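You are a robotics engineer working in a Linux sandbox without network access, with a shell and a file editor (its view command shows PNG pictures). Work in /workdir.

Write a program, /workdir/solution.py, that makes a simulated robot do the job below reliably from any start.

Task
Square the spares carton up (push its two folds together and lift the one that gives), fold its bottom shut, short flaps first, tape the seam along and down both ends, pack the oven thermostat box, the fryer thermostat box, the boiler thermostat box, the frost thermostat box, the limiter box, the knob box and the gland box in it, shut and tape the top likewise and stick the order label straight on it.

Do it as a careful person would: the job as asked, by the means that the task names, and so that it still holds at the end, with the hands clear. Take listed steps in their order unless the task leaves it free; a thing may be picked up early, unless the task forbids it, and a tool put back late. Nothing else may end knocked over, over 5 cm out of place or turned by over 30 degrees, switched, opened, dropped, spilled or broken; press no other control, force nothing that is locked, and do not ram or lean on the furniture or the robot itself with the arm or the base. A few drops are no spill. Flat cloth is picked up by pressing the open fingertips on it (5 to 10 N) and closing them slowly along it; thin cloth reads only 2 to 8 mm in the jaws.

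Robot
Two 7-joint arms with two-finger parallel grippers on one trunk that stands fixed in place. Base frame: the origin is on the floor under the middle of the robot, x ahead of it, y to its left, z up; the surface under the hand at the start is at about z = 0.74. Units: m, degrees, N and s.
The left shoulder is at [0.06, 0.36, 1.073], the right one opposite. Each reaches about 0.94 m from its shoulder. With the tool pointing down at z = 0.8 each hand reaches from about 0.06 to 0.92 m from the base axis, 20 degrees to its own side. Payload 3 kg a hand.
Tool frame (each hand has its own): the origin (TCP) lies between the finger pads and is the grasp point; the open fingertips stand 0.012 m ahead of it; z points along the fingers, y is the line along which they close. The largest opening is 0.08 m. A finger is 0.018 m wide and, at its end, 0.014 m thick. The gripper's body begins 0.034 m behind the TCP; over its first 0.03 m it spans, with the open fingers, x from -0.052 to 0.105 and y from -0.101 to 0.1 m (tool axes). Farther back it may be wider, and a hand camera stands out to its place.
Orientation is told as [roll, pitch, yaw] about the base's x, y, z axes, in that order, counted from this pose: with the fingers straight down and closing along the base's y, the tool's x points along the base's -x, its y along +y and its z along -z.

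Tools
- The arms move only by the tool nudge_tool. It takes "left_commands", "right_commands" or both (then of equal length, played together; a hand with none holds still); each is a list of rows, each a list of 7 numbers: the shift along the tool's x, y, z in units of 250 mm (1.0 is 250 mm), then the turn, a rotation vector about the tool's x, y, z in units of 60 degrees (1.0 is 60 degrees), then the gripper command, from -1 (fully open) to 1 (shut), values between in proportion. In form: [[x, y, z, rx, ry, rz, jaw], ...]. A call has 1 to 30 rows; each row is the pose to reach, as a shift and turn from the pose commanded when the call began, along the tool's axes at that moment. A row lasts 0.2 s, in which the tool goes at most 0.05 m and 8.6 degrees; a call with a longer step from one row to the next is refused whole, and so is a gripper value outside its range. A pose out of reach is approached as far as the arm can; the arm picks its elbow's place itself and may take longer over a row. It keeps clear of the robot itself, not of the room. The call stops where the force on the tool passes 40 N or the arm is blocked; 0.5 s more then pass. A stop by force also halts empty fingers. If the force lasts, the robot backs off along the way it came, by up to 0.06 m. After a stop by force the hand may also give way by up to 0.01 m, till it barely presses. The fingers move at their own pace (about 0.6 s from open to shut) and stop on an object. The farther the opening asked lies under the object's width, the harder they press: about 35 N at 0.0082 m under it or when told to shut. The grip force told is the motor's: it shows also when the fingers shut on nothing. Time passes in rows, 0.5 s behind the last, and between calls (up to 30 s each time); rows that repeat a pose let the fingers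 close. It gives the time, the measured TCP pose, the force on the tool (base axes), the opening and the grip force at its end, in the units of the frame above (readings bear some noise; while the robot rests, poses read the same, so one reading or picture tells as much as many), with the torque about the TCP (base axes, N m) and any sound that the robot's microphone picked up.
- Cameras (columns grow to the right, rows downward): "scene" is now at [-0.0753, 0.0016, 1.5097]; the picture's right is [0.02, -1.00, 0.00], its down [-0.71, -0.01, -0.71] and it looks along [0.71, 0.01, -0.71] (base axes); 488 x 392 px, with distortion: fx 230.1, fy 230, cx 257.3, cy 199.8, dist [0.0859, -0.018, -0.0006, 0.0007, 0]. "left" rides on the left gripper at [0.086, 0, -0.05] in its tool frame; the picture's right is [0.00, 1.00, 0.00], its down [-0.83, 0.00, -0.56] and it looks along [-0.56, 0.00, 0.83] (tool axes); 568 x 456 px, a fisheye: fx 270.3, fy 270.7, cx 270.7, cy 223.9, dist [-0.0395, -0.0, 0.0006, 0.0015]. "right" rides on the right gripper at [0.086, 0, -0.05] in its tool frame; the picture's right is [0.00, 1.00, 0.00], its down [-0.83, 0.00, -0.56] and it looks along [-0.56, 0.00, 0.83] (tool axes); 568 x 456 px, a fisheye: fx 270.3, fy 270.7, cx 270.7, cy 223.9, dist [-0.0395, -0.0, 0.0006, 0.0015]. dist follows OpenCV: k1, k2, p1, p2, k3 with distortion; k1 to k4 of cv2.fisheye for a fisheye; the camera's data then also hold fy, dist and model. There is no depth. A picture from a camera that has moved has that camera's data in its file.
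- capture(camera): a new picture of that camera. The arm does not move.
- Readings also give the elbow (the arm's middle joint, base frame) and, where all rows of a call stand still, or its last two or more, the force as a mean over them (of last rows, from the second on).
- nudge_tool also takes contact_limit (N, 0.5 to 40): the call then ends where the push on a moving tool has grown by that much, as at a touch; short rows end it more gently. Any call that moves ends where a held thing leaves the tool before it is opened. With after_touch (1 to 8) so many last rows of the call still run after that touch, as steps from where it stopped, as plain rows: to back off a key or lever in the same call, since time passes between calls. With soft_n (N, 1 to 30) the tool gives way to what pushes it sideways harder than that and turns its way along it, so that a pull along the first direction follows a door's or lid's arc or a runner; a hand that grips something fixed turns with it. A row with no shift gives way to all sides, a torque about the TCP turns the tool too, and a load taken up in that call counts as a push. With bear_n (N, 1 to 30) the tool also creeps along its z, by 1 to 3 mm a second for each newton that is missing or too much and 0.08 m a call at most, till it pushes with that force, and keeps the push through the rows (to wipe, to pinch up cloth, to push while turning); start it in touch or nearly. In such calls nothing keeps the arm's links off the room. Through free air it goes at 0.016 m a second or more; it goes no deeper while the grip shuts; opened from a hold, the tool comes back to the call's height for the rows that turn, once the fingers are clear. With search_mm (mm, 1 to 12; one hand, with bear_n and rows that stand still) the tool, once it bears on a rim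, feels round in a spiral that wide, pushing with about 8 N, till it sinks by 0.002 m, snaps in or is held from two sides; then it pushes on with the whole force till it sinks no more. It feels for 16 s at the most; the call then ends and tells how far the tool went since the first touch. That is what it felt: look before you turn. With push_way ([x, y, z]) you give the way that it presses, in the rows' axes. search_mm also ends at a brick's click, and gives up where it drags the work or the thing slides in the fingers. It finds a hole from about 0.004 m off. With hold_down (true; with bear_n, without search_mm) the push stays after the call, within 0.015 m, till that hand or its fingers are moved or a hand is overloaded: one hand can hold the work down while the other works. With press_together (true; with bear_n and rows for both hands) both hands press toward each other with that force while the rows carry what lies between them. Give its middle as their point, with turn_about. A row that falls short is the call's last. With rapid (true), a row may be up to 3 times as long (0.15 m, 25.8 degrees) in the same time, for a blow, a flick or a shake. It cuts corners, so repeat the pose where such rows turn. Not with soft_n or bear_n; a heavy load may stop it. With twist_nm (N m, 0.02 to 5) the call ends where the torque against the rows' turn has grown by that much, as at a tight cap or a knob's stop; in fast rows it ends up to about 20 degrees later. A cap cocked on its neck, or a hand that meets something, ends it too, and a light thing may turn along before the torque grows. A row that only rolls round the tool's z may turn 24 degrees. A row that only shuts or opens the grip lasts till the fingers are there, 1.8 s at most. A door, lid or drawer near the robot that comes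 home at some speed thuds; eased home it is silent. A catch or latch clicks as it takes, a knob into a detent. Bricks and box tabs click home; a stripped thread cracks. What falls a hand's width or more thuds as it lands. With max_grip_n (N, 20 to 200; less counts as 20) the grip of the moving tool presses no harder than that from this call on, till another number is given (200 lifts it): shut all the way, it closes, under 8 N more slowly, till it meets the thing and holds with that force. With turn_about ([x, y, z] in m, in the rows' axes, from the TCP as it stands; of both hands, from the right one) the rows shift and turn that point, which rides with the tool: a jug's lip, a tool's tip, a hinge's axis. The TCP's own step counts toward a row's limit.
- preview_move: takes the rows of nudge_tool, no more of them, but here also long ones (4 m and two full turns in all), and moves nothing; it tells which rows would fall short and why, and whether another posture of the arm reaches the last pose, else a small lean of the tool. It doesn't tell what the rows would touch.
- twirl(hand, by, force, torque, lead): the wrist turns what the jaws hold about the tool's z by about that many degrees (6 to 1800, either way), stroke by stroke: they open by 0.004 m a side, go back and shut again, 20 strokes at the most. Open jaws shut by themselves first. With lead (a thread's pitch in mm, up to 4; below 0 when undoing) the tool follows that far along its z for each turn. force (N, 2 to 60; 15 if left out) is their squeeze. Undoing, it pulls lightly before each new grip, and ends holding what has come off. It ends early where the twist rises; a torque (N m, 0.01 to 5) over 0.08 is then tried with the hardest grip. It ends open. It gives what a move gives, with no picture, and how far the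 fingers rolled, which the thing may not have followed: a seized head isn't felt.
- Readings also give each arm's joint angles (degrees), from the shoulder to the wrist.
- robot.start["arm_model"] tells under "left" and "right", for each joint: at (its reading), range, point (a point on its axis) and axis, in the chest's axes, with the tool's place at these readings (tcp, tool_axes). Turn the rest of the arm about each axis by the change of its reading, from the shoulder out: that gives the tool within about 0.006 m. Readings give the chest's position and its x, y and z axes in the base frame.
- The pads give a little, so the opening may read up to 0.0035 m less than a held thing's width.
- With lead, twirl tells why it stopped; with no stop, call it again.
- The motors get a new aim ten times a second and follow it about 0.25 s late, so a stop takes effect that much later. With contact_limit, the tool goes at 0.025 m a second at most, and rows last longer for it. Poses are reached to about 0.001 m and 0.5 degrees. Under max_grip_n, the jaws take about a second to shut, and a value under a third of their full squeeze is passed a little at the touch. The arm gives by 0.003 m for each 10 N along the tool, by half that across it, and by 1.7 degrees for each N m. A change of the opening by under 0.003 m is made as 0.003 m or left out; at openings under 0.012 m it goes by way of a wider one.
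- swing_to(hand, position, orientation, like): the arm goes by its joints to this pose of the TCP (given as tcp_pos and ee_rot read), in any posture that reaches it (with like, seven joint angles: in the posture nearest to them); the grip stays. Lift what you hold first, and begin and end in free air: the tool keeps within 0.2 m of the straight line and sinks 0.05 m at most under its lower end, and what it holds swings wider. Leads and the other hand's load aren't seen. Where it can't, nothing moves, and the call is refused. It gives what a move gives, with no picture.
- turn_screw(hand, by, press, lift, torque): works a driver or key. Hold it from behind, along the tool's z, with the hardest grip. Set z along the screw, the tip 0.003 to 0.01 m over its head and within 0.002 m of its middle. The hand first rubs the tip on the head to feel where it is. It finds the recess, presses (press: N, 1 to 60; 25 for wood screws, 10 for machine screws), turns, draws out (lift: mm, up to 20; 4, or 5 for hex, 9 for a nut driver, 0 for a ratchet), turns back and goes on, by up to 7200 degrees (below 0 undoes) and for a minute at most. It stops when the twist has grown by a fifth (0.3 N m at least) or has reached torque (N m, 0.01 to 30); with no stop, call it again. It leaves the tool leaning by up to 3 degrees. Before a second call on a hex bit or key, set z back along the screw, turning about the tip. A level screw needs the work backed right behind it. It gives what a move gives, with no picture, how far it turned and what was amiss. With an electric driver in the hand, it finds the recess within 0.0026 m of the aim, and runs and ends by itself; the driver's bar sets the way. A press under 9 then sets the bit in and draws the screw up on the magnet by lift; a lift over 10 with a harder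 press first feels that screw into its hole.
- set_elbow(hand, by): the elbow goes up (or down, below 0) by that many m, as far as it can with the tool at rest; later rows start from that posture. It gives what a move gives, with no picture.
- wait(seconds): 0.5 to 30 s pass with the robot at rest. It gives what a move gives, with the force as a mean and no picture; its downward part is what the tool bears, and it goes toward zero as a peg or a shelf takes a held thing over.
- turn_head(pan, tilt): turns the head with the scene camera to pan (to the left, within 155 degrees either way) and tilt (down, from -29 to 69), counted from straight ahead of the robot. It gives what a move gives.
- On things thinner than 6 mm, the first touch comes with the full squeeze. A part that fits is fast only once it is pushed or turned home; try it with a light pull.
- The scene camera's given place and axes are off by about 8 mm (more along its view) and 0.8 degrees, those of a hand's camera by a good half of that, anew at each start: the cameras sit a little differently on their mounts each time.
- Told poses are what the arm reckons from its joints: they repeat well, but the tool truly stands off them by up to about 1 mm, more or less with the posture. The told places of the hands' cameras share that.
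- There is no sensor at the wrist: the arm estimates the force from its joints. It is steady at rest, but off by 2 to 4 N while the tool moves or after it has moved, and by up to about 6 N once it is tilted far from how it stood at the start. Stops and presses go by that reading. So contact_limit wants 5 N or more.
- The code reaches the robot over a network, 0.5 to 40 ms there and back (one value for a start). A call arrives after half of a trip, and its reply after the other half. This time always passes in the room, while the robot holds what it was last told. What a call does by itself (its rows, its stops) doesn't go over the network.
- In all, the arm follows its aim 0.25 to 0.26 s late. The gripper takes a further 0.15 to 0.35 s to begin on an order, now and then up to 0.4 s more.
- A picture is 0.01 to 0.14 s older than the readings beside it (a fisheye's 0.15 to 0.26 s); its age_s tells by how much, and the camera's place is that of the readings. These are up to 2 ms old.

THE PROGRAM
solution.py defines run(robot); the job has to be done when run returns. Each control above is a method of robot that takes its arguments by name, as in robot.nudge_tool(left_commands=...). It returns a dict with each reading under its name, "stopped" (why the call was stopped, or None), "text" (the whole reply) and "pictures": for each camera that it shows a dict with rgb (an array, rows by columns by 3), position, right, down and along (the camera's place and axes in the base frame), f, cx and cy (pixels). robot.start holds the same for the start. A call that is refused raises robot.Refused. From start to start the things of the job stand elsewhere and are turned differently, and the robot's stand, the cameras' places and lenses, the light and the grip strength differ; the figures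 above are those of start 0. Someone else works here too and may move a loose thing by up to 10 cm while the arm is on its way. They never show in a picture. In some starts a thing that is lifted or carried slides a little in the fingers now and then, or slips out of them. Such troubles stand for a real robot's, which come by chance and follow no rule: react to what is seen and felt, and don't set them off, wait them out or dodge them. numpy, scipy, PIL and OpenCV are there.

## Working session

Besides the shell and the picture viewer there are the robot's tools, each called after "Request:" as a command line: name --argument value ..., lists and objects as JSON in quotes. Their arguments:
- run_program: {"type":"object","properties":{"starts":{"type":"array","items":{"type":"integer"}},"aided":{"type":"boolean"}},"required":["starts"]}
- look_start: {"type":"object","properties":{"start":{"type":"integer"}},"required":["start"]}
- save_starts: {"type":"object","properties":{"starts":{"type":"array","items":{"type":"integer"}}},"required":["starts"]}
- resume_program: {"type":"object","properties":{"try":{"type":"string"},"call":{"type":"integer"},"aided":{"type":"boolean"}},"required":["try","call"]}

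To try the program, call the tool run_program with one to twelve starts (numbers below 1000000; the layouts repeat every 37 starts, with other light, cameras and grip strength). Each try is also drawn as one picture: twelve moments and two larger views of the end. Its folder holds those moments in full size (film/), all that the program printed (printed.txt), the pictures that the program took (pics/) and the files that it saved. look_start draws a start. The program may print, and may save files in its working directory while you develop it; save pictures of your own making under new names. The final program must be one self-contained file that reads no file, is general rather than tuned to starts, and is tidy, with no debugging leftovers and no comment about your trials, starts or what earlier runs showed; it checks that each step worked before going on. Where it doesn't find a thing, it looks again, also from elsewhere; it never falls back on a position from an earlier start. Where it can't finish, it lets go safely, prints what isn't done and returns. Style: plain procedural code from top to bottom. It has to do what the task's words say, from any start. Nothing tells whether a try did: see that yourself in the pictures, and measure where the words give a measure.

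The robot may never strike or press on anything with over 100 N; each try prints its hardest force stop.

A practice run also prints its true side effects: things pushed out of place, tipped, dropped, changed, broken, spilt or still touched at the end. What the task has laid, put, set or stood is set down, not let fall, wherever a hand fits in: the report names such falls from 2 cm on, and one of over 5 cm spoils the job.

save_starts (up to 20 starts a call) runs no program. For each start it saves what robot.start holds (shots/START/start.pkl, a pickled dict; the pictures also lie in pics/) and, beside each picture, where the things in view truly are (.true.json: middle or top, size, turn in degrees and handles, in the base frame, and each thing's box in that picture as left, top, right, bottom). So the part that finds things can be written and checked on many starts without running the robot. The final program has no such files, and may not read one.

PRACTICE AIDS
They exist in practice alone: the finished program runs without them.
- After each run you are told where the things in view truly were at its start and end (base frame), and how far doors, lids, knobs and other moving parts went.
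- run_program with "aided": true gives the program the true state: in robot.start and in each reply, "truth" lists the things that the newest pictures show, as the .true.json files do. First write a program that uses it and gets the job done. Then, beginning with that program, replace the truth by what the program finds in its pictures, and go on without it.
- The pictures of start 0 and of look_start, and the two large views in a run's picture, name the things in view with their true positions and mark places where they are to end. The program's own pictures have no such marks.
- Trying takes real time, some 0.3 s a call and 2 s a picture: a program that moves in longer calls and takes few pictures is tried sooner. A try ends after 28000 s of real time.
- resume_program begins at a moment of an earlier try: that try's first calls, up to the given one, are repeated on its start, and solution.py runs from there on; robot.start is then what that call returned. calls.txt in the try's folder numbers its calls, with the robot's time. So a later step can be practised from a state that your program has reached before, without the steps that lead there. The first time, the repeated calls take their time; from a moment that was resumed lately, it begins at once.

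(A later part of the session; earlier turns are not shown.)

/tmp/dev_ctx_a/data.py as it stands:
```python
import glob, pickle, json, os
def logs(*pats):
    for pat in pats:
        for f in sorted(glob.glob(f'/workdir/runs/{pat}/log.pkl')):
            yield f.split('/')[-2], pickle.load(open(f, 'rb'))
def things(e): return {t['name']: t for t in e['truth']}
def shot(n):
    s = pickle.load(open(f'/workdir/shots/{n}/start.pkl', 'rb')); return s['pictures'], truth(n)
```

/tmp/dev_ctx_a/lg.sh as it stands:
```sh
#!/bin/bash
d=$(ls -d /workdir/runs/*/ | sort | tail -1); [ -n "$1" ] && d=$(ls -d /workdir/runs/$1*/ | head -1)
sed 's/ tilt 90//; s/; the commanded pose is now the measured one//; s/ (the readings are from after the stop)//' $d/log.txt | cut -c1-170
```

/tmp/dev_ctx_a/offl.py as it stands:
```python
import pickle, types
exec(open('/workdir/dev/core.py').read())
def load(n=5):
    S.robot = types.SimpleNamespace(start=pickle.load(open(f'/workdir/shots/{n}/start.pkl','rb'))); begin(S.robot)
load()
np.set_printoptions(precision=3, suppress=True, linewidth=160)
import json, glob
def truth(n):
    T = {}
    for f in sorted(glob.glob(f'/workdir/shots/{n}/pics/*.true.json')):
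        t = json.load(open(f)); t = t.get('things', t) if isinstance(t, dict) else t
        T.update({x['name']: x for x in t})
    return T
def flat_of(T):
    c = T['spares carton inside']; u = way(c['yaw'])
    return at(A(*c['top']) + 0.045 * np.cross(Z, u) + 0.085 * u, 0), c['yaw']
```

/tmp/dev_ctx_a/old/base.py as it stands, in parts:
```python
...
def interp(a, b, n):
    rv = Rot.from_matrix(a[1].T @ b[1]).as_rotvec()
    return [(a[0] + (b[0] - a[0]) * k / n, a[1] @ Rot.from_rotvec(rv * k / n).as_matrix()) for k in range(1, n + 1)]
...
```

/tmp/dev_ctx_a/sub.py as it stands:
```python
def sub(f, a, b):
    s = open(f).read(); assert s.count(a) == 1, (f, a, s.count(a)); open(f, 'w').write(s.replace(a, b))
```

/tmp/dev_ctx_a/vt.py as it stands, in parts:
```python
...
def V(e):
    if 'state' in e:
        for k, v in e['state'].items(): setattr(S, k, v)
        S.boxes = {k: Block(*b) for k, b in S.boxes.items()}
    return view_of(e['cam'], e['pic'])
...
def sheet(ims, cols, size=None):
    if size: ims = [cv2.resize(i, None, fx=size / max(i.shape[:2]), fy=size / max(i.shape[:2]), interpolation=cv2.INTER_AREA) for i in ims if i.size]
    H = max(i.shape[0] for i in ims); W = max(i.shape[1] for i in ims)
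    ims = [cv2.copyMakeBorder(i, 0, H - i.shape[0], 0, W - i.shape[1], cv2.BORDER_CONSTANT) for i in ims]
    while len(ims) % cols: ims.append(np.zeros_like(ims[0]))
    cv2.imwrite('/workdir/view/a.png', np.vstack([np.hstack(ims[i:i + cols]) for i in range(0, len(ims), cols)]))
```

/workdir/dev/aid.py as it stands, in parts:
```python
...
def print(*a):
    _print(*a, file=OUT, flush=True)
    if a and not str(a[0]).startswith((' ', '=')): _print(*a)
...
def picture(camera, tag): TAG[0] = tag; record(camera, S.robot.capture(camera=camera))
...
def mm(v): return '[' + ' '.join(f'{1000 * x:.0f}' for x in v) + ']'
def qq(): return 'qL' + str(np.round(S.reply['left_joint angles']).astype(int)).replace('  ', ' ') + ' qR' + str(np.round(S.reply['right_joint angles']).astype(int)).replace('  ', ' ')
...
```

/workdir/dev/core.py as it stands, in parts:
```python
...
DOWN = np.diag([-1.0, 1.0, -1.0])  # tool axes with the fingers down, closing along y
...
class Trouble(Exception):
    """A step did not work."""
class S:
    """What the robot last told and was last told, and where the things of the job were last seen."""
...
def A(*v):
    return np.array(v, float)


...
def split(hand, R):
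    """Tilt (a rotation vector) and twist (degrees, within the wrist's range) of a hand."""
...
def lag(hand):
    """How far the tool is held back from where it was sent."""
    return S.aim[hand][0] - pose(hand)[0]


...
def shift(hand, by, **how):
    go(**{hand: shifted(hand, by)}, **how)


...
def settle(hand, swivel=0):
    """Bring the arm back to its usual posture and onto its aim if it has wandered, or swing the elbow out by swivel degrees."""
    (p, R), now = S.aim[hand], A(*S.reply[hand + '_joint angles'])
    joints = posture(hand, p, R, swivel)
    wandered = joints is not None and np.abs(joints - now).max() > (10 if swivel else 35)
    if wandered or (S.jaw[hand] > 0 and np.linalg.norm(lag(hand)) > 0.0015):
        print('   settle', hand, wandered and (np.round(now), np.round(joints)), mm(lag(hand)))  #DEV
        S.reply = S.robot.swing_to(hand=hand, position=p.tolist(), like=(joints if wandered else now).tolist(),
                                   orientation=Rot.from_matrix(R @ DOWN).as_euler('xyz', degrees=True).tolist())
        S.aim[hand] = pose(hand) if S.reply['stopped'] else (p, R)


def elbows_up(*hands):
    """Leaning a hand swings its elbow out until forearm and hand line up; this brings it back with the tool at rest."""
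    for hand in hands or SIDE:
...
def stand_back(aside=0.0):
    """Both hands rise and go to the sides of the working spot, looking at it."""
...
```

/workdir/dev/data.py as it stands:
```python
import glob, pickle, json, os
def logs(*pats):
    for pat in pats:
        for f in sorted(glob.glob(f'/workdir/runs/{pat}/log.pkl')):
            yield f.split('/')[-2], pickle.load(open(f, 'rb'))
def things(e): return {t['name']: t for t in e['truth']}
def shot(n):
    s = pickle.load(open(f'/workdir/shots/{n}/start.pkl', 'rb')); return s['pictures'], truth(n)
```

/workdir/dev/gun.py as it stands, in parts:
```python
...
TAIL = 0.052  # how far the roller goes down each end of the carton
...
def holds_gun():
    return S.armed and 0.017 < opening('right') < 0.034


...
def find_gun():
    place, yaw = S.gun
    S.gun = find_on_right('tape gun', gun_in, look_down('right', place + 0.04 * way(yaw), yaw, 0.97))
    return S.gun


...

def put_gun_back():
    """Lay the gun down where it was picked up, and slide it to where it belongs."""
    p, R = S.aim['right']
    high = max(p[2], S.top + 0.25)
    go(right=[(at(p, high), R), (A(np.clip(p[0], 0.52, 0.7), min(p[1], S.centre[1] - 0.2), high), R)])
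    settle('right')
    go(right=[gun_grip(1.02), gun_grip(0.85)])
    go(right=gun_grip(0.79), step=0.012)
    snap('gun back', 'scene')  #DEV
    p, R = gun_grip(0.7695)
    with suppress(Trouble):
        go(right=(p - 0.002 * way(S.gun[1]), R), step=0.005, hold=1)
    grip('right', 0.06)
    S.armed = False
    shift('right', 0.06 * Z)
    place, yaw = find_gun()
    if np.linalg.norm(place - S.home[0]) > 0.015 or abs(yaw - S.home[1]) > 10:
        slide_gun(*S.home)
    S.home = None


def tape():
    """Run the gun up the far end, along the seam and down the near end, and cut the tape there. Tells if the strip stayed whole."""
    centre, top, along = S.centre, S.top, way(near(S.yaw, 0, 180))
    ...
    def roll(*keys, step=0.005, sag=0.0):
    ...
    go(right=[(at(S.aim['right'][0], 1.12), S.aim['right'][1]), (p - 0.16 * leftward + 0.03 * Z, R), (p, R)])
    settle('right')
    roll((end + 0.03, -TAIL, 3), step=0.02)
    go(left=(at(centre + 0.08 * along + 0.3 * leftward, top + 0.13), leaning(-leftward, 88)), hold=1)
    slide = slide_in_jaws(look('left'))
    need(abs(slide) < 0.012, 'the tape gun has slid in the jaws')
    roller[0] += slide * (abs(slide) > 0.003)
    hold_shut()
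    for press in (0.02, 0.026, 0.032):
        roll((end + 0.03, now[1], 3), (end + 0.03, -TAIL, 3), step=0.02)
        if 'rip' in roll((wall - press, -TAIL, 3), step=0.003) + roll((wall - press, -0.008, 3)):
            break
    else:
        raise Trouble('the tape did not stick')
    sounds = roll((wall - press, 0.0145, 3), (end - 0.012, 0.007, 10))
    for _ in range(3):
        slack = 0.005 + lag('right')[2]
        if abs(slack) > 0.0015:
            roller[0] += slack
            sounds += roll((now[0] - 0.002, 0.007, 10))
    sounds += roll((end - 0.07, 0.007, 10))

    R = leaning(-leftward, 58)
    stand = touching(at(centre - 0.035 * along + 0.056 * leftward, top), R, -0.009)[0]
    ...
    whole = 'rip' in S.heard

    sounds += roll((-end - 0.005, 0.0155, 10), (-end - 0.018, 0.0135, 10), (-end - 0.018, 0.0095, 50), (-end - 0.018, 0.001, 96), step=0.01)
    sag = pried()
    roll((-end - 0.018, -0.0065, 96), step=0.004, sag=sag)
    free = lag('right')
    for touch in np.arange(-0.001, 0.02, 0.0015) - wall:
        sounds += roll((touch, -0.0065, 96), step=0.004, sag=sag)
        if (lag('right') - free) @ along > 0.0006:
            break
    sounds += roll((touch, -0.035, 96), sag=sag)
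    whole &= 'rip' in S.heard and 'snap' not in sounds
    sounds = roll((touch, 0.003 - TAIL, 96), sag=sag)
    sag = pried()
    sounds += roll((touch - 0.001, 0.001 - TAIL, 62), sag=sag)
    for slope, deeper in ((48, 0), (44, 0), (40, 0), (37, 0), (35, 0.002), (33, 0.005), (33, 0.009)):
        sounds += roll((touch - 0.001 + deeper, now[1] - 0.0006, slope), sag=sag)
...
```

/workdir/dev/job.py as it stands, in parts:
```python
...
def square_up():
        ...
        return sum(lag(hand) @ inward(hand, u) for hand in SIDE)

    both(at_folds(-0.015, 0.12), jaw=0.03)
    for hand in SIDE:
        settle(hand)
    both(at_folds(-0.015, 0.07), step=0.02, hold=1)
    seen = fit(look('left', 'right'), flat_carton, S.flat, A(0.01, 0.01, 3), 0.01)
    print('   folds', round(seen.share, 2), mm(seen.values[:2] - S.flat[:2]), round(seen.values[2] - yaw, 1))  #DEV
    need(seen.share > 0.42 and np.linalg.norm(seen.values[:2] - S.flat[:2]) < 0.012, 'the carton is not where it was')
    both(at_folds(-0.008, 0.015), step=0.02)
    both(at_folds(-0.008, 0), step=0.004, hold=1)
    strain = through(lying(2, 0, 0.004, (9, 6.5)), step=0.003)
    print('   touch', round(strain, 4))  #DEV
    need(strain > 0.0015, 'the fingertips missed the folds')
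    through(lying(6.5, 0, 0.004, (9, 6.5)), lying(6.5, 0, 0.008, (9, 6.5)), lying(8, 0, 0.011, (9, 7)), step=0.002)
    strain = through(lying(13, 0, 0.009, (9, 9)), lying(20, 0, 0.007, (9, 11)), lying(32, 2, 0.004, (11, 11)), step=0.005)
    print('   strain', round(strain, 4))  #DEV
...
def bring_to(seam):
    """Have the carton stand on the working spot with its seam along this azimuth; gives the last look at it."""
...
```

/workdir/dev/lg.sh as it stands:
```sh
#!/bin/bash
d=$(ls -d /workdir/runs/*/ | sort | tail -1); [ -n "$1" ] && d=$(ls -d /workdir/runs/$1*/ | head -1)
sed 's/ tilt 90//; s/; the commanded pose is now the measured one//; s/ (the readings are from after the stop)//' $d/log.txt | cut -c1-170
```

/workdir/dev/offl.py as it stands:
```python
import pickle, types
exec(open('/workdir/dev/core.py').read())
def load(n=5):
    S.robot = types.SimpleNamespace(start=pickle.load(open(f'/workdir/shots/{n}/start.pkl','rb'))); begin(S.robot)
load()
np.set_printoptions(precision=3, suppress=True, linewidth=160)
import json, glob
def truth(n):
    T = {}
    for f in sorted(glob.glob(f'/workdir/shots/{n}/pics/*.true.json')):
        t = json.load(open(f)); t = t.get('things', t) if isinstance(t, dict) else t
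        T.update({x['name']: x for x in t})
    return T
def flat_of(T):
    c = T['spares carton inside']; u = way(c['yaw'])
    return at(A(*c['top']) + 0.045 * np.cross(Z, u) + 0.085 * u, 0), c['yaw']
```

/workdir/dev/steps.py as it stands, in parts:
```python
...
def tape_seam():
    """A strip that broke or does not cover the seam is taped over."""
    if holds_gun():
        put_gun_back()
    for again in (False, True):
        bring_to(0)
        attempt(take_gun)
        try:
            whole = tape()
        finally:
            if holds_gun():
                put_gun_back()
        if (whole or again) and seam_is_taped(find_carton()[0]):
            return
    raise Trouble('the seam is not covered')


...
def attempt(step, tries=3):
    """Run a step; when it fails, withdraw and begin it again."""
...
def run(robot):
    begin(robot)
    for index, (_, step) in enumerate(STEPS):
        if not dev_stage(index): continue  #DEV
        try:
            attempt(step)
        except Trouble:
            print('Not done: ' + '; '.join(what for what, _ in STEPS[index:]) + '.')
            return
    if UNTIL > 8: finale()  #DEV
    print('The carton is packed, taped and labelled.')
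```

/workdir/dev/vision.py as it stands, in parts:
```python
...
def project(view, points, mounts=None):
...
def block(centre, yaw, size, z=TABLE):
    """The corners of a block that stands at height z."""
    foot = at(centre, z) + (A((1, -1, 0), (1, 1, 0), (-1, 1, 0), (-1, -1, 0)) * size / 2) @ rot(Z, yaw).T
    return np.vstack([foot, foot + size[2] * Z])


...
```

```bash
cd /workdir/runs; for f in 09[5-9]_*/log.txt 10*_*/log.txt; do awk -v n=$(dirname $f) '/^   force/{F=$2} /^   \[1(0|1)[0-9]\. +-[0-9]+\.\] \[ ?3\./{sub(/\|.*/,""); printf "%s F%s %s\n", n, F, $0}' $f; done | cut -c1-110 | grep -v "^09[5-7]" | tail -70
```

```text
098_start11 F33.1    [116. -54.] [3. 0.] 0.0225 [-1.2  1.1 -0.8] 
098_start11 F33.1    [116.  -8.] [3. 0.] 0.0227 [-1.2  1.2  0.1] rip, rip
098_start11 F33.2    [116. -54.] [3. 0.] 0.0227 [-1.7  0.5  0.3] rip
098_start11 F33.2    [116.  -8.] [3. 0.] 0.023 [-1.3  0.4  1. ] snap, rip, rip
098_start12 F31.3    [116. -54.] [3. 0.] 0.0226 [-1.9  1.  -0.8] 
098_start12 F31.3    [116.  -8.] [3. 0.] 0.0226 [-1.5  1.1 -0.4] rip, rip
098_start12 F31.3    [116. -54.] [3. 0.] 0.0221 [ -3.1  -0.7 -18.4] 
098_start12 F31.3    [116.  -8.] [3. 0.] 0.0226 [-1.1  0.1  2. ] rip
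098_start12 F30.7    [116. -54.] [3. 0.] 0.0226 [-2.6  0.  -0.2] rip
098_start12 F30.7    [116.  -8.] [3. 0.] 0.0229 [-1.7  0.4  0.7] snap, rip, rip
098_start13 F44.2    [116. -54.] [3. 0.] 0.0222 [-2.8  1.7 -1.5] 
098_start13 F44.2    [116.  -8.] [3. 0.] 0.0225 [-2.7  1.6 -0.8] rip, rip
098_start13 F43.9    [116. -54.] [3. 0.] 0.0225 [-3.2  1.4 -0.8] rip
098_start13 F43.9    [116.  -8.] [3. 0.] 0.0225 [-2.1  1.2 -0.3] snap, rip, rip
098_start15 F32.0    [116. -54.] [3. 0.] 0.0227 [-2.3  0.3 -0.9] 
098_start15 F32.0    [116.  -8.] [3. 0.] 0.0229 [-1.8  0.9  0.1] rip, rip
098_start15 F32.0    [116. -54.] [3. 0.] 0.0227 [-3.3  1.1 -1.5] rip, snap, rip, snap, rip, snap, rip, snap
098_start15 F32.0    [116.  -8.] [3. 0.] 0.0229 [-2.8  1.2 -0.4] rip
098_start16 F24.3    [116. -54.] [3. 0.] 0.0227 [-1.6  1.1 -1. ] 
098_start16 F24.3    [116.  -8.] [3. 0.] 0.023 [-1.1  1.  -0.8] rip, rip
098_start16 F24.4    [116. -54.] [3. 0.] 0.0227 [-2.5 -0.2 -0.4] rip
098_start16 F24.4    [116.  -8.] [3. 0.] 0.023 [-2.3 -0.1 -0. ] snap, rip, rip
098_start24 F34.0    [116. -54.] [3. 0.] 0.0224 [-1.9  0.1 -3.2] rip
098_start24 F34.0    [116.  -8.] [3. 0.] 0.0228 [-1.   1.  -4.1] rip
098_start24 F34.3    [116. -54.] [3. 0.] 0.0228 [-2.4  0.3 -3.9] rip
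098_start24 F34.3    [116.  -8.] [3. 0.] 0.0228 [-2.1  1.  -3.4] rip
098_start24 F33.7    [116. -54.] [3. 0.] 0.0228 [-2.2  0.5 -3.4] rip
098_start24 F33.7    [116.  -8.] [3. 0.] 0.0228 [-1.8  0.7 -3.3] rip
098_start35 F28.8    [116. -54.] [3. 0.] 0.0225 [-2.5  1.6 -0.1] 
098_start35 F28.8    [116.  -8.] [3. 0.] 0.0227 [-2.   1.5  0.3] rip, rip
098_start35 F29.0    [116. -54.] [3. 0.] 0.0225 [-2.2  0.4 -0.6] rip
098_start35 F29.0    [116.  -8.] [3. 0.] 0.0227 [-1.9  0.9  0.4] snap, rip, rip
098_start6 F20.2    [116. -54.] [3. 0.] 0.0229 [-1.3  0.1 -1.2] 
098_start6 F20.2    [116.  -8.] [3. 0.] 0.0232 [-0.5  0.7 -0.3] rip
098_start6 F19.8    [116. -54.] [3. 0.] 0.0229 [-1.7  0.1 -1. ] rip
098_start6 F19.8    [116.  -8.] [3. 0.] 0.0232 [-1.3  0.7 -0.7] snap, rip
098_start7 F35.3    [116. -54.] [3. 0.] 0.0225 [-1.7  1.4 -1. ] 
098_start7 F35.3    [116.  -8.] [3. 0.] 0.0227 [-1.5  1.6 -0.1] rip, rip
098_start7 F34.7    [116. -54.] [3. 0.] 0.0227 [-1.6  1.4 -1.1] rip
098_start7 F34.7    [116.  -8.] [3. 0.] 0.0227 [-1.4  1.6 -0.5] snap, rip, rip
098_start9 F21.1    [116. -54.] [3. 0.] 0.0232 [-0.5  0.3 -0.8] 
098_start9 F21.1    [116.  -8.] [3. 0.] 0.0232 [-0.8  0.1 -0.5] rip
100_start35 F    [116. -54.] [3. 0.] 0.0225 [-2.6 -0.1 -0.8] rip
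100_start35 F    [116.  -8.] [3. 0.] 0.0227 [-1.3  0.3 -0.4] snap, ripheard: ripheard: rip
101_start9 F    [116. -54.] [3. 0.] 0.0226 [-1.8  0.7 -1.8] 
101_start9 F    [116.  -8.] [3. 0.] 0.0229 [-0.9  0.8 -1.6] rip
102_start9 F    [116. -54.] [3. 0.] 0.0226 [-1.7  1.8 -2.2]  
102_start9 F    [116.  -8.] [3. 0.] 0.0229 [-1.6  2.4 -2.2] rip 
107_start24 F33.7    [116. -52.] [3. 0.] 0.0224 [-2.   0.3 -1.1] rip 
107_start24 F33.7    [116.  -8.] [3. 0.] 0.0224 [-1.9  1.   0.3] rip 
107_start24 F33.7    [116. -52.] [3. 0.] 0.0224 [-2.4  1.4 -0.1] rip 
107_start24 F33.7    [116.  -8.] [3. 0.] 0.0228 [-2.1  0.9  0.3] rip 
107_start24 F34.1    [116. -52.] [3. 0.] 0.0224 [-2.6  0.9 -1.4] rip 
107_start24 F34.1    [116.  -8.] [3. 0.] 0.0228 [-2.6  0.9 -0.9] rip 
107_start27 F32.1    [116. -52.] [3. 0.] 0.0226 [-1.5  0.8 -0.9] rip 
107_start27 F32.1    [116.  -8.] [3. 0.] 0.0227 [-1.3  0.2 -0.3] rip 
107_start27 F31.9    [116. -52.] [3. 0.] 0.0226 [-2.1  0.8  0.4] rip, snap, rip 
107_start27 F31.9    [116.  -8.] [3. 0.] 0.0228 [-1.9  0.5  0.7] snap, rip, rip 
107_start27 F32.1    [116. -52.] [3. 0.] 0.0227 [-1.6  0.  -0.3] rip 
107_start27 F32.1    [116.  -8.] [3. 0.] 0.0228 [-1.2  0.6  0.4] rip 
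107_start31 F43.2    [116. -52.] [3. 0.] 0.0224 [-2.3  1.6 -1.8]  
107_start31 F43.2    [116.  -8.] [3. 0.] 0.0224 [-1.7  1.8  0. ] rip, rip 
107_start31 F42.7    [116. -52.] [3. 0.] 0.0224 [-1.9  0.8 -0.9] rip 
107_start31 F42.7    [116.  -8.] [3. 0.] 0.0226 [-1.1  0.7 -0.7] rip 
107_start9 F20.8    [116. -52.] [3. 0.] 0.0229 [-0.8  0.  -0. ] rip 
107_start9 F20.8    [116.  -8.] [3. 0.] 0.0232 [-0.4  0.6  0.5] rip 
107_start9 F20.9    [116. -52.] [3. 0.] 0.0229 [-1.4  0.7 -0.9] rip 
107_start9 F20.9    [116.  -8.] [3. 0.] 0.0229 [-1.1  0.5  0.6]  
107_start9 F20.7    [116. -52.] [3. 0.] 0.0229 [-1.4  0.9  0.2] rip 
107_start9 F20.7    [116.  -8.] [3. 0.] 0.0232 [-1.4  0.6  1. ] snap, rip 
```

```bash
cd /workdir/dev; cat vt.py | head -60; cat lv.py
```

```text
import time, traceback
exec(open('/workdir/dev/offl.py').read()); exec(open('/workdir/dev/data.py').read())
for _f in 'vision see job pack gun label'.split(): exec(''.join(l for l in open(f'/workdir/dev/{_f}.py') if '#DEV' not in l))
def V(e):
    if 'state' in e:
        for k, v in e['state'].items(): setattr(S, k, v)
        S.boxes = {k: Block(*b) for k, b in S.boxes.items()}
    return view_of(e['cam'], e['pic'])
def mm(v): return '[' + ' '.join(f'{1000 * x:.1f}' for x in v) + ']'
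def LL(run): return pickle.load(open(sorted(glob.glob(f'/workdir/runs/{run}*/log.pkl'), key=len)[0], 'rb'))
def draw(view, prisms, scale=2, crop=True, radius=3):
    im = cv2.resize(view.lens['rgb'][..., ::-1], None, fx=scale, fy=scale, interpolation=cv2.INTER_CUBIC); im = np.clip(255 * (im / 255.0) ** 0.7, 0, 255).astype(np.uint8); U = []
    for p in prisms:
        for i, j in outline(view, p.corners):
            if p.edges is None or (i, j) in p.edges:
                uv = project(view, np.linspace(p.corners[i], p.corners[j], 14)); U.append(uv)
                for u in uv: cv2.circle(im, tuple(((u + 0.5) * scale - 0.5).round().astype(int)), 1, (255, 255, 0), -1)
    if crop and U:
        U = np.vstack(U); a = np.maximum((U.min(0) - 15) * scale, 0).astype(int); b = np.maximum((U.max(0) + 15) * scale, 30).astype(int); im = im[a[1]:b[1], a[0]:b[0]]
    return im
def sheet(ims, cols, size=None):
    if size: ims = [cv2.resize(i, None, fx=size / max(i.shape[:2]), fy=size / max(i.shape[:2]), interpolation=cv2.INTER_AREA) for i in ims if i.size]
    H = max(i.shape[0] for i in ims); W = max(i.shape[1] for i in ims)
    ims = [cv2.copyMakeBorder(i, 0, H - i.shape[0], 0, W - i.shape[1], cv2.BORDER_CONSTANT) for i in ims]
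    while len(ims) % cols: ims.append(np.zeros_like(ims[0]))
    cv2.imwrite('/workdir/view/a.png', np.vstack([np.hstack(ims[i:i + cols]) for i in range(0, len(ims), cols)]))
import sys, glob, pickle, cv2, numpy as np
# lv.py RUN scale cols tagfilter(comma; prefix cam/) [crop x0,y0,x1,y1] : montage from log.pkl
run = sorted(glob.glob('/workdir/runs/' + sys.argv[1] + '*/'), key=len)[0]
L = pickle.load(open(run + 'log.pkl', 'rb')); sc, cols = float(sys.argv[2]), int(sys.argv[3])
if sys.argv[4] == 'list':
    print(' '.join(f"{i}:{e['cam'][0]}/{e['tag']}" for i, e in enumerate(L))); sys.exit()
sel = []
for w in sys.argv[4].split(','):
    if w.lstrip('-').isdigit(): sel.append(int(w) % len(L))
    else:
        c, t = w.split('/') if '/' in w else ('', w)
        sel += [i for i, e in enumerate(L) if e['tag'].startswith(t) and e['cam'].startswith(c)]
crop = list(map(int, sys.argv[5].split(','))) if len(sys.argv) > 5 else None
ims = []
for i in sel:
    im = L[i]['pic']['rgb'][..., ::-1].copy()
    if L[i]['cam'] != 'scene': im = im[::-1, ::-1].copy() if len(sys.argv) > 6 else im
    if crop: im = im[crop[1]:crop[3], crop[0]:crop[2]]
    im = cv2.resize(im, None, fx=sc, fy=sc, interpolation=cv2.INTER_CUBIC if sc > 1 else cv2.INTER_AREA)
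    cv2.putText(im, f"{i} {L[i]['cam'][0]} {L[i]['tag']}", (3, 12), 0, 0.4, (0, 255, 255), 1); ims.append(im)
H = max(i.shape[0] for i in ims); W = max(i.shape[1] for i in ims)
ims = [cv2.copyMakeBorder(i, 0, H - i.shape[0], 0, W - i.shape[1], cv2.BORDER_CONSTANT) for i in ims]
while len(ims) % cols: ims.append(np.zeros_like(ims[0]))
im = np.vstack([np.hstack(ims[i:i + cols]) for i in range(0, len(ims), cols)]); cv2.imwrite('/workdir/view/a.png', im); print(run, im.shape)
```

```bash
cd /workdir/dev; cat > tf.py <<'E'
import sys
exec(open('/workdir/dev/vt.py').read())
ims=[]
for run in sys.argv[1:]:
  for d in sorted(glob.glob(f'/workdir/runs/{run}*/log.pkl')):
    L=pickle.load(open(d,'rb'))
    es=[e for e in L if e['tag']=='final' and e['cam']=='left']
    if not es: continue
    e=es[-1]; v=V(e)
    uv=project(v, block(S.centre, S.yaw, A(0.25,0.18,0.105)))
    a=np.maximum(uv.min(0)-10,0).astype(int); b=(uv.max(0)+10).astype(int)
    im=e['pic']['rgb'][a[1]:b[1],a[0]:b[0],::-1].copy()
    im=cv2.resize(im,None,fx=2,fy=2,interpolation=cv2.INTER_CUBIC); im=np.clip(255*(im/255.)**0.7,0,255).astype(np.uint8)
    cv2.putText(im,d.split('/')[-2],(3,14),0,0.5,(0,255,255),1); ims.append(im)
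sheet(ims,4,330)
E
python3 tf.py 098 107
```

```text
(no output)
```

View /workdir/view/a.png

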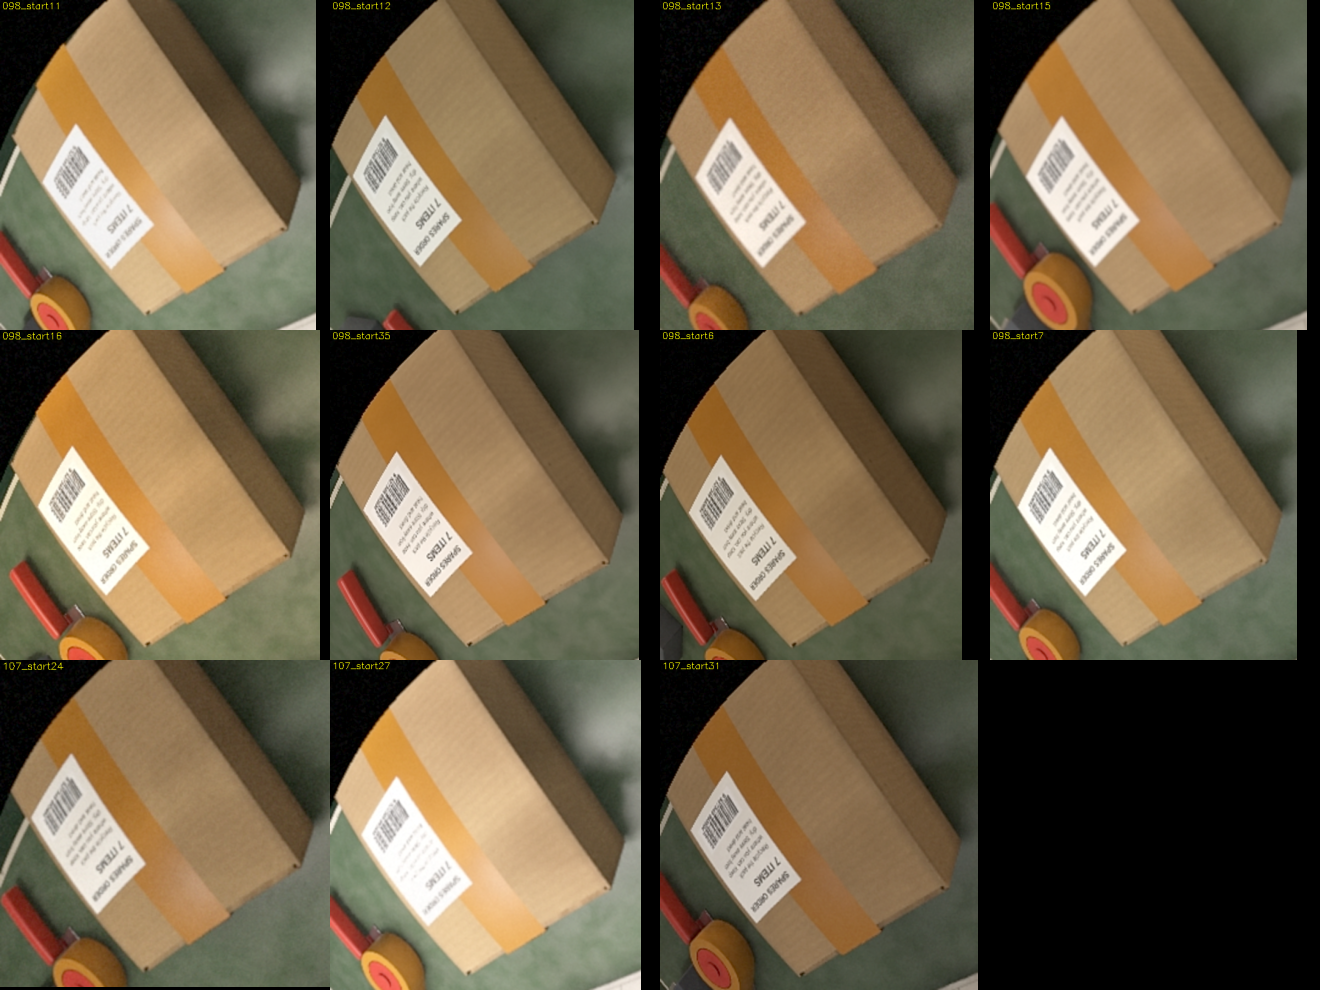

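```bash
cd /workdir/dev; ./lg.sh 107_start9 | sed -n '/== 7/,$p' | cut -c1-200 | head -90
```

```text
== 7 tape the top call 401 t 815
   carton [10 -1] 88.7 sk1 0.80 err [0 1] -0.3
   turned F [2 -1 -0] [2 1 1] lag [-0 -0 -0] [1 1 1] th=90 ltf=87 rtf=86 ftf=43 btf=35 [634 154 792] 0.0
   carton [-1 -0] -0.7 sk-0 0.95 err [-0 0] -0.7
   gun [663 -245] 0.3 0.96 err [1 -2] 0.3
   aside 0.0
   settle right False [1 0 2]
   gun gripped [-41 18 -0] 0.0 0 0.022
   force 20.9
take_gun: stopped in row 5 (right hand): the held thing left the tool
   TROUBLE call 423 t 849 ['take_gun:1282', 'go:162'] qL[-56 35 38 106 51 85 49] qR[ 9 26  0 126 -19 10 27]
   gun [660 -244] -1.8 1.00 err [2 -1] 0.2
   aside 0.0
   gun gripped [-41 18 -0] -2.0 0 0.022
   force 20.9
   [154. -52.] [3. 0.] 0.022 [-0.1 -0.1  0.5]  | 12 64 16 50 65 58 72
   slide [1 2] 0.82
   gun start [-39 18 0] -14.0 89 0.022
   settle left (array([-10.,  13.,  42., 122., -11.,  49.,  39.]), array([ 31.,  10.,   0., 123.,  -0.,  48.,  31.])) [-0 0 -1]
   [154. -52.] [3. 0.] 0.022 [0.3 0.2 0.2]  | 12 64 17 50 65 58 72
   [116. -52.] [3. 0.] 0.0229 [-1.4  0.7 -0.9] rip | 10 54 19 68 69 53 63
   [116.  -8.] [3. 0.] 0.0229 [-1.1  0.5  0.6]  | 10 51 19 68 68 54 67
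   [112.   7.] [10.  0.] 0.022 [ 1.   0.1 -5. ] snap, rip | 8 43 22 79 73 50 57
   [54.  7.] [10.  0.] 0.022 [ 0.4  0.4 -5. ] rip, rip | 5 33 25 94 80 47 50
   [-116.    7.] [10.  0.] 0.022 [-0.1  0.9 -4.8] rip, rip, rip | 3 10 32 125 101 46 35
   [-142.    1.] [96.  0.] 0.022 [-0.  -0.3 -0.4]  | 16 30 31 154 153 84 -108
   [-142.   -6.] [96.  0.] 0.022 [ 0.1 -0.1 -0.2]  | 16 32 30 153 152 86 -109
   [-138.   -6.] [96.  0.] 0.022 [ 0.4 -0.3 -0. ]  | 16 32 29 152 152 85 -109
   [-136.   -6.] [96.  0.] 0.022 [ 1.8 -0.3 -0.4] rip | 16 31 29 152 152 85 -109
   [-136.  -35.] [96.  0.] 0.022 [ 1.9 -0.3 -0.6] rip | 17 38 27 150 149 87 -112
   [-136.  -49.] [96.  0.] 0.022 [ 1.9  0.1 -0.1] rip | 18 40 25 148 148 88 -113
   [-137.  -51.] [62.  0.] 0.0223 [0.4 0.  0. ] snap, rip | 7 14 39 150 152 61 -63
   [-137.  -52.] [48.  0.] 0.0223 [0.3 0.4 0.3] snap, rip | 4 9 40 146 144 52 -40
   [-137.  -52.] [44.  0.] 0.0223 [ 0.3 -0.2  0.3]  | 4 9 40 144 140 50 -32
   [-137.  -53.] [40.  0.] 0.0223 [0.4 0.4 0.9] snap | 3 9 40 143 137 48 -26
   [-184.  -53.] [40.  0.] 0.0223 [ 0.1 -0.2  0.6]  | 5 4 43 149 143 50 -26
   [-169.   30.] [8. 0.] 0.022 [-0.4  0.2 -0.3]  | 0 2 37 132 104 47 39
   taped F [2 -2 -0] [1 -1 -3] lag [-0 -0 0] [-1 -0 1] th=90 ltf=90 ftf=90 btf=90 [633 153 792] 0.0
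   whole False
   gun back [-43 18 -1] -2.0 1 0.022
   gun [660 -244] -1.7 1.00 err [1 -2] 0.3
   carton [-2 -2] 0.1 sk-0 0.86 err [0 -0] 0.1
   gun [659 -245] -1.8 0.98 err [1 -2] 0.2
   aside 0.0
   gun gripped [-41 18 -1] -2.0 0 0.022
   force 20.7
   [154. -52.] [3. 0.] 0.022 [0.1 0.5 1.3]  | 7 67 30 50 52 55 74
   slide [0 2] 0.8
   gun start [-40 18 -0] -17.0 89 0.022
   [154. -52.] [3. 0.] 0.022 [ 0.8 -0.   0.7]  | 7 67 30 50 52 55 74
   [116. -52.] [3. 0.] 0.0229 [-1.4  0.9  0.2] rip | 2 58 33 68 57 48 65
   [116.  -8.] [3. 0.] 0.0232 [-1.4  0.6  1. ] snap, rip | 2 54 33 68 57 50 69
   [112.   7.] [10.  0.] 0.022 [ 0.6 -0.1 -5.3] rip, rip | -2 46 36 79 61 45 60
   [54.  7.] [10.  0.] 0.022 [-0.  -0.1 -5.4] rip, rip | -7 38 41 94 69 41 52
   [-116.    7.] [10.  0.] 0.022 [ 0.2  0.7 -5.2] rip, rip, rip | -17 14 53 125 98 42 34
   [-142.    1.] [96.  0.] 0.022 [1.  0.2 0.8]  | -1 36 42 153 146 79 -115
   [-142.   -6.] [96.  0.] 0.022 [1.1 0.5 0.7]  | 0 38 41 152 145 80 -116
   [-138.   -6.] [96.  0.] 0.022 [0.4 0.5 0.5]  | -1 38 41 152 144 79 -116
   [-136.   -6.] [96.  0.] 0.022 [1.6 0.7 0.5] rip | 0 38 40 152 144 80 -116
   [-134.   -6.] [96.  0.] 0.022 [3.  0.9 0.2]  | 0 38 40 152 144 79 -116
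   [-134.  -35.] [96.  0.] 0.022 [3.1 0.1 1. ] rip | 2 44 36 149 141 81 -118
   [-134.  -49.] [96.  0.] 0.022 [3.1 0.3 0.4] rip | 3 46 35 148 140 82 -119
   [-136.  -51.] [62.  0.] 0.0223 [1.  1.2 0.1] snap, rip | -15 22 59 150 148 56 -70
   [-136.  -52.] [48.  0.] 0.0223 [ 0.4 -0.4  0.1]  | -23 18 66 145 141 46 -46
   [-136.  -52.] [44.  0.] 0.0223 [-0.1 -0.3  0.1]  | -24 18 67 144 137 44 -39
   [-136.  -53.] [40.  0.] 0.0223 [0.4 0.3 0.6] snap | -26 18 68 142 134 41 -32
   [-184.  -53.] [40.  0.] 0.0223 [-0.3  0.7  0.6]  | -31 11 77 149 141 46 -32
   [-169.   30.] [8. 0.] 0.022 [0.  0.4 0.3]  | -47 19 89 132 95 33 36
   taped F [2 -0 -0] [0 0 -4] lag [0 -0 1] [-0 1 1] th=90 ltf=90 rtf=90 ftf=90 btf=90 [633 153 792] 0.0
   whole True
   settle right (array([-94.,  31., 109., 140.,  61.,  45.,  52.]), array([  8.,  -8.,  -0., 138.,  82.,  70.,  44.])) [0 -0 1]
tape_seam: it found no way there; nothing moved
   TROUBLE call 523 t 1053 ['tape_seam:1545', 'put_gun_back:1291', 'settle:220', 'f:351'] qL[ 16 24 -5 122 80 60 41] qR[-94 31 109 140 61 45 52]
   settle right (array([-99.,  33., 111., 141.,  57.,  47.,  55.]), array([  3.,  -9.,  -0., 138.,  79.,  74.,  45.])) [-0 -0 1]
   settle right (array([-99.,  33., 110., 140.,  57.,  48.,  55.]), array([  3.,  -9.,  -0., 138.,  79.,  74.,  45.])) [-1 -1 1]
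   gun back [-43 18 -1] -2.0 1 0.022
   gun [660 -246] -1.7 0.99 err [2 -2] 0.3
   carton [-1 -1] -0.1 sk-0 0.95 err [0 0] -0.1
   gun [660 -246] -1.8 0.98 err [2 -2] 0.2
   aside 0.0
   gun gripped [-40 18 0] -2.0 0 0.022
   force 21.3
tape_seam: stopped in row 4 (right hand): the held thing left the tool
   TROUBLE call 552 t 1102 ['tape_seam:1542', 'tape:1328', 'go:162'] qL[ -9 30 -18 104 71 104 40] qR[ 12  3 -1 122 -7 36 18]
   carton [-1 -2] 0.1 sk-0 0.86 err [0 -0] 0.1
take_gun: the tape gun is not to be seen
   TROUBLE call 572 t 1128 ['take_gun:1266', 'find_gun:1246'] qL[ -9 30 -17 104 70 104 40] qR[ 15 -10 -29 118 -5 71 -32]
   settle right (array([ 20., -11., -34., 119.,  -6.,  71., -31.]), array([-16.,  -9.,   0., 119.,  -0.,  70., -36.])) [1 -1 1]
take_gun: the tape gun is not to be seen
   TROUBLE call 590 t 1151 ['take_gun:1266', 'find_gun:1246'] qL[-12 32 -18 100 69 107 41] qR[-15 -9 -1 119  0 70 -36]
```

```bash
cd /workdir/dev; cp -r /workdir/dev /tmp/dev_ctx_b; cat sub.py; cat main.py; cat x.py; PYTHONPATH=. python3 - <<'E'
from sub import sub
sub('core.py', """        S.reply = S.robot.swing_to(hand=hand, position=p.tolist(), like=(joints if wandered else now).tolist(),
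                                   orientation=Rot.from_matrix(R @ DOWN).as_euler('xyz', degrees=True).tolist())
""", """        try:
            S.reply = S.robot.swing_to(hand=hand, position=p.tolist(), like=(joints if wandered else now).tolist(),
                                       orientation=Rot.from_matrix(R @ DOWN).as_euler('xyz', degrees=True).tolist())
        except S.robot.Refused:
            S.reply = S.robot.set_elbow(hand=hand, by=0.3)
            print('   refused', qq(), mm(lag(hand)))  #DEV
""")
sub('gun.py', """    settle('right')
    roll((end + 0.03, -TAIL, 3), step=0.02)
""", """    settle('right', -4)
    roll((end + 0.03, -TAIL, 3), step=0.02)
""")
sub('gun.py', """    for press in (0.02, 0.026, 0.032):
        roll((end + 0.03, now[1], 3), (end + 0.03, -TAIL, 3), step=0.02)
        if 'rip' in roll((wall - press, -TAIL, 3), step=0.003) + roll((wall - press, -0.008, 3)):
            break
    else:
        raise Trouble('the tape did not stick')
    sounds = roll((wall - press, 0.0145, 3), (end - 0.012, 0.007, 10))
""", """    creep = np.interp(S.reply['right_finger_force'], (20, 38), (0.012, 0.002))  # a weak grip yields and has to be followed up
    for press in (0.018, 0.024, 0.03):
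        roll((end + 0.03, now[1], 3), (end + 0.03, -TAIL, 3), step=0.02)
        roll((wall - press, -TAIL, 3), step=0.003)
        if 'rip' in roll((wall - press - creep, -0.008, 3)):
            break
    else:
        raise Trouble('the tape did not stick')
    sounds = roll((wall - 0.02, 0.0145, 3), (end - 0.012, 0.007, 10))
""")
sub('gun.py', "if (lag('right') - free) @ along > 0.0006:", "if 'rip' in S.heard or (lag('right') - free) @ along > 0.002:")
sub('job.py', "seen.share > 0.42", "seen.share > 0.33")
sub('steps.py', """    if holds_gun():
        put_gun_back()
    for again in (False, True):
        bring_to(0)
        attempt(take_gun)
        try:
            whole = tape()
        finally:
            if holds_gun():
                put_gun_back()
""", """    if S.home:
        attempt(put_gun_back)
    for again in (False, True):
        bring_to(0)
        attempt(take_gun)
        whole = tape()
        attempt(put_gun_back)
        tails()  #DEV
""")
sub('steps.py', """        except Trouble:
            print('Not done""", """        except Trouble:
            if S.home:
                with suppress(Trouble):
                    attempt(put_gun_back)
            print('Not done""")
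sub('gun.py', '''def put_gun_back():
    """Lay the gun down where it was picked up, and slide it to where it belongs."""
''', '''def lay_gun_down():
''')
sub('gun.py', """    shift('right', 0.06 * Z)
    place, yaw = find_gun()
""", '''    shift('right', 0.06 * Z)


def put_gun_back():
    """Lay the gun down where it was picked up, and slide it to where it belongs."""
    if holds_gun():
        lay_gun_down()
    place, yaw = find_gun()
''')
open('aid.py','a').write('''def tails():
    stand_back(0.17 * X); picture('left', 'far'); stand_back(-0.2 * X); picture('left', 'near')
''')
E
./m.py 107_start9 7 8 4
```

```text
def sub(f, a, b):
    s = open(f).read(); assert s.count(a) == 1, (f, a, s.count(a)); open(f, 'w').write(s.replace(a, b))


_run = run
def run(robot):
    try: _run(Count(robot, CALL))
    except SystemExit: pass
    finally: dump()
#!/usr/bin/env python3
# x.py RUN LOGINDEX|stage:N CALL testfile : dev build that runs test() from a call, with the state of a log entry
import sys, pickle, glob
run, idx, call, tf = sys.argv[1:5]; d = sorted(glob.glob(f'/workdir/runs/{run}*/'), key=len)[0]
st = pickle.load(open(d + 'stages.pkl', 'rb'))[int(idx[6:])][1] if idx.startswith('stage') else pickle.dumps(pickle.load(open(d + 'log.pkl', 'rb'))[int(idx)]['state'])
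src = ''.join(open('/workdir/dev/' + f + '.py').read() for f in 'core aid vision see job pack gun label steps'.split()) + open(tf).read()
src += f'''
FROM, UNTIL, PATIENCE = 0, 9, 4
def run(robot):
    begin(Count(robot, {call}))
    for k, v in pickle.loads({st!r}).items(): setattr(S, k, v)
    S.boxes = {{k: Block(*b) for k, b in S.boxes.items()}}
    try: test()
    except SystemExit: pass
    except Trouble as e: print('TROUBLE', e, [f'{{f.name}}:{{f.lineno}}' for f in traceback.extract_tb(e.__traceback__)][1:]); picture('scene', 'trouble')
    finally: dump()
'''
open('/workdir/solution.py', 'w').write(src); compile(src, 'solution', 'exec')
call 401
```

Request:
resume_program --try "107_start9" --call 401 --aided true

```text
start 9: the program ran to its end; ended at 1024 s after 126 calls; force stops 0; side effects: none; picture: runs/108_start9/film.png
truly, at the start (base frame, m): oven thermostat box middle [0.585, 0.365, 0.76], turned -88.0 degrees; spares carton inside top [0.64, 0.17, 0.828], turned -90.0 degrees; fryer thermostat box middle [0.874, 0.353, 0.76], turned 77.0 degrees; boiler thermostat box middle [0.817, 0.541, 0.76], turned -103.0 degrees; frost thermostat box middle [0.67, 0.356, 0.76], turned 0.0 degrees; limiter box middle [0.746, 0.362, 0.758], turned -169.0 degrees; knob box middle [0.66, 0.555, 0.761], turned -121.0 degrees; gland box middle [0.878, 0.272, 0.755], turned 179.0 degrees; order label middle [0.725, -0.385, 0.815], turned -90.0 degrees; spares carton back bottom flap middle [0.591, 0.0, 0.752], turned to 0.0 degrees (shut 90.0, open 0.0); spares carton back wall middle [0.685, 0.0, 0.752], turned to 178.0 degrees (shut 90.0, open 0.0); spares carton front bottom flap middle [0.591, 0.17, 0.742], turned to 0.0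 degrees (shut 90.0, open 0.0); spares carton left bottom flap middle [0.595, 0.205, 0.749], turned to 0.0 degrees (shut 90.0, open 0.0); spares carton left wall middle [0.685, 0.205, 0.749], turned to 2.0 degrees (shut 90.0, open 0.0); spares carton back top flap middle [0.779, 0.0, 0.752], turned to 0.0 degrees (shut 90.0, open 0.0); red tape gun middle [0.704, -0.225, 0.769], turned 0.0 degrees
truly, at the end (base frame, m): spares carton middle [0.634, 0.154, 0.792], turned 0.0 degrees; order label middle [0.725, -0.385, 0.815], turned -90.0 degrees; red tape gun middle [0.705, -0.227, 0.769], turned 0.0 degrees; label feeder middle [0.751, -0.385, 0.777], turned -90.0 degrees; spares carton back wall middle [0.634, -0.019, 0.792], turned to 90.2 degrees (shut 90.0, open 0.0); spares carton back top flap middle [0.634, 0.024, 0.843], turned to 90.2 degrees (shut 90.0, open 0.0); spares carton front top flap middle [0.634, 0.111, 0.843], turned to 90.3 degrees (shut 90.0, open 0.0); spares carton right top flap middle [0.713, 0.067, 0.839], turned to 90.0 degrees (shut 90.0, open 0.0); spares carton left top flap middle [0.556, 0.068, 0.839], turned to 90.0 degrees (shut 90.0, open 0.0); spares carton back bottom flap middle [0.634, 0.024, 0.742], turned to 90.0 degrees (shut 90.0, open 0.0); spares carton left wall middle [0.512, 0.068, 0.792], turned to 89.8 degrees (shut 90.0, open 0.0)
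truly, parts that move: spares carton back bottom flap turns from 90 (shut) to 0 (open) degrees: 0 at the start, 0 to 90.3 on the way, 90 at the end; spares carton back wall turns from 90 (shut) to 0 (open) degrees: 178 at the start, 45 to 178 on the way, 90.2 at the end; spares carton front bottom flap turns from 90 (shut) to 0 (open) degrees: 0 at the start, 0 to 90.3 on the way, 90 at the end; spares carton left bottom flap turns from 90 (shut) to 0 (open) degrees: 0 at the start, 0 to 99.1 on the way, 89.7 at the end; spares carton left wall turns from 90 (shut) to 0 (open) degrees: 2 at the start, 2 to 135 on the way, 89.8 at the end; spares carton back top flap turns from 90 (shut) to 0 (open) degrees: 0 at the start, -24.9 to 90.3 on the way, 90.2 at the end; spares carton left top flap turns from 90 (shut) to 0 (open) degrees: 0 at the start, 0 to 99.4 on the way, 90 at the end; spares carton front top flap turns from 90 (shut) to 0 (open) degrees: 0 at the start, -24.2 to 90.3 on the way, 90.3 at the end
take_gun: stopped in row 5 (right hand): the held thing left the tool; the commanded pose is now the measured one
take_gun: stopped in row 5 (right hand): the force on the tool changed by as much as was asked; the commanded pose now lies on the row's line, as far along as the tool got
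take_gun: stopped in row 5 (right hand): the force on the tool changed by as much as was asked; the commanded pose now lies on the row's line, as far along as the tool got
tape_seam: stopped in row 5 (right hand): the force on the tool changed by as much as was asked; the commanded pose now lies on the row's line, as far along as the tool got
The carton is packed, taped and labelled.
```

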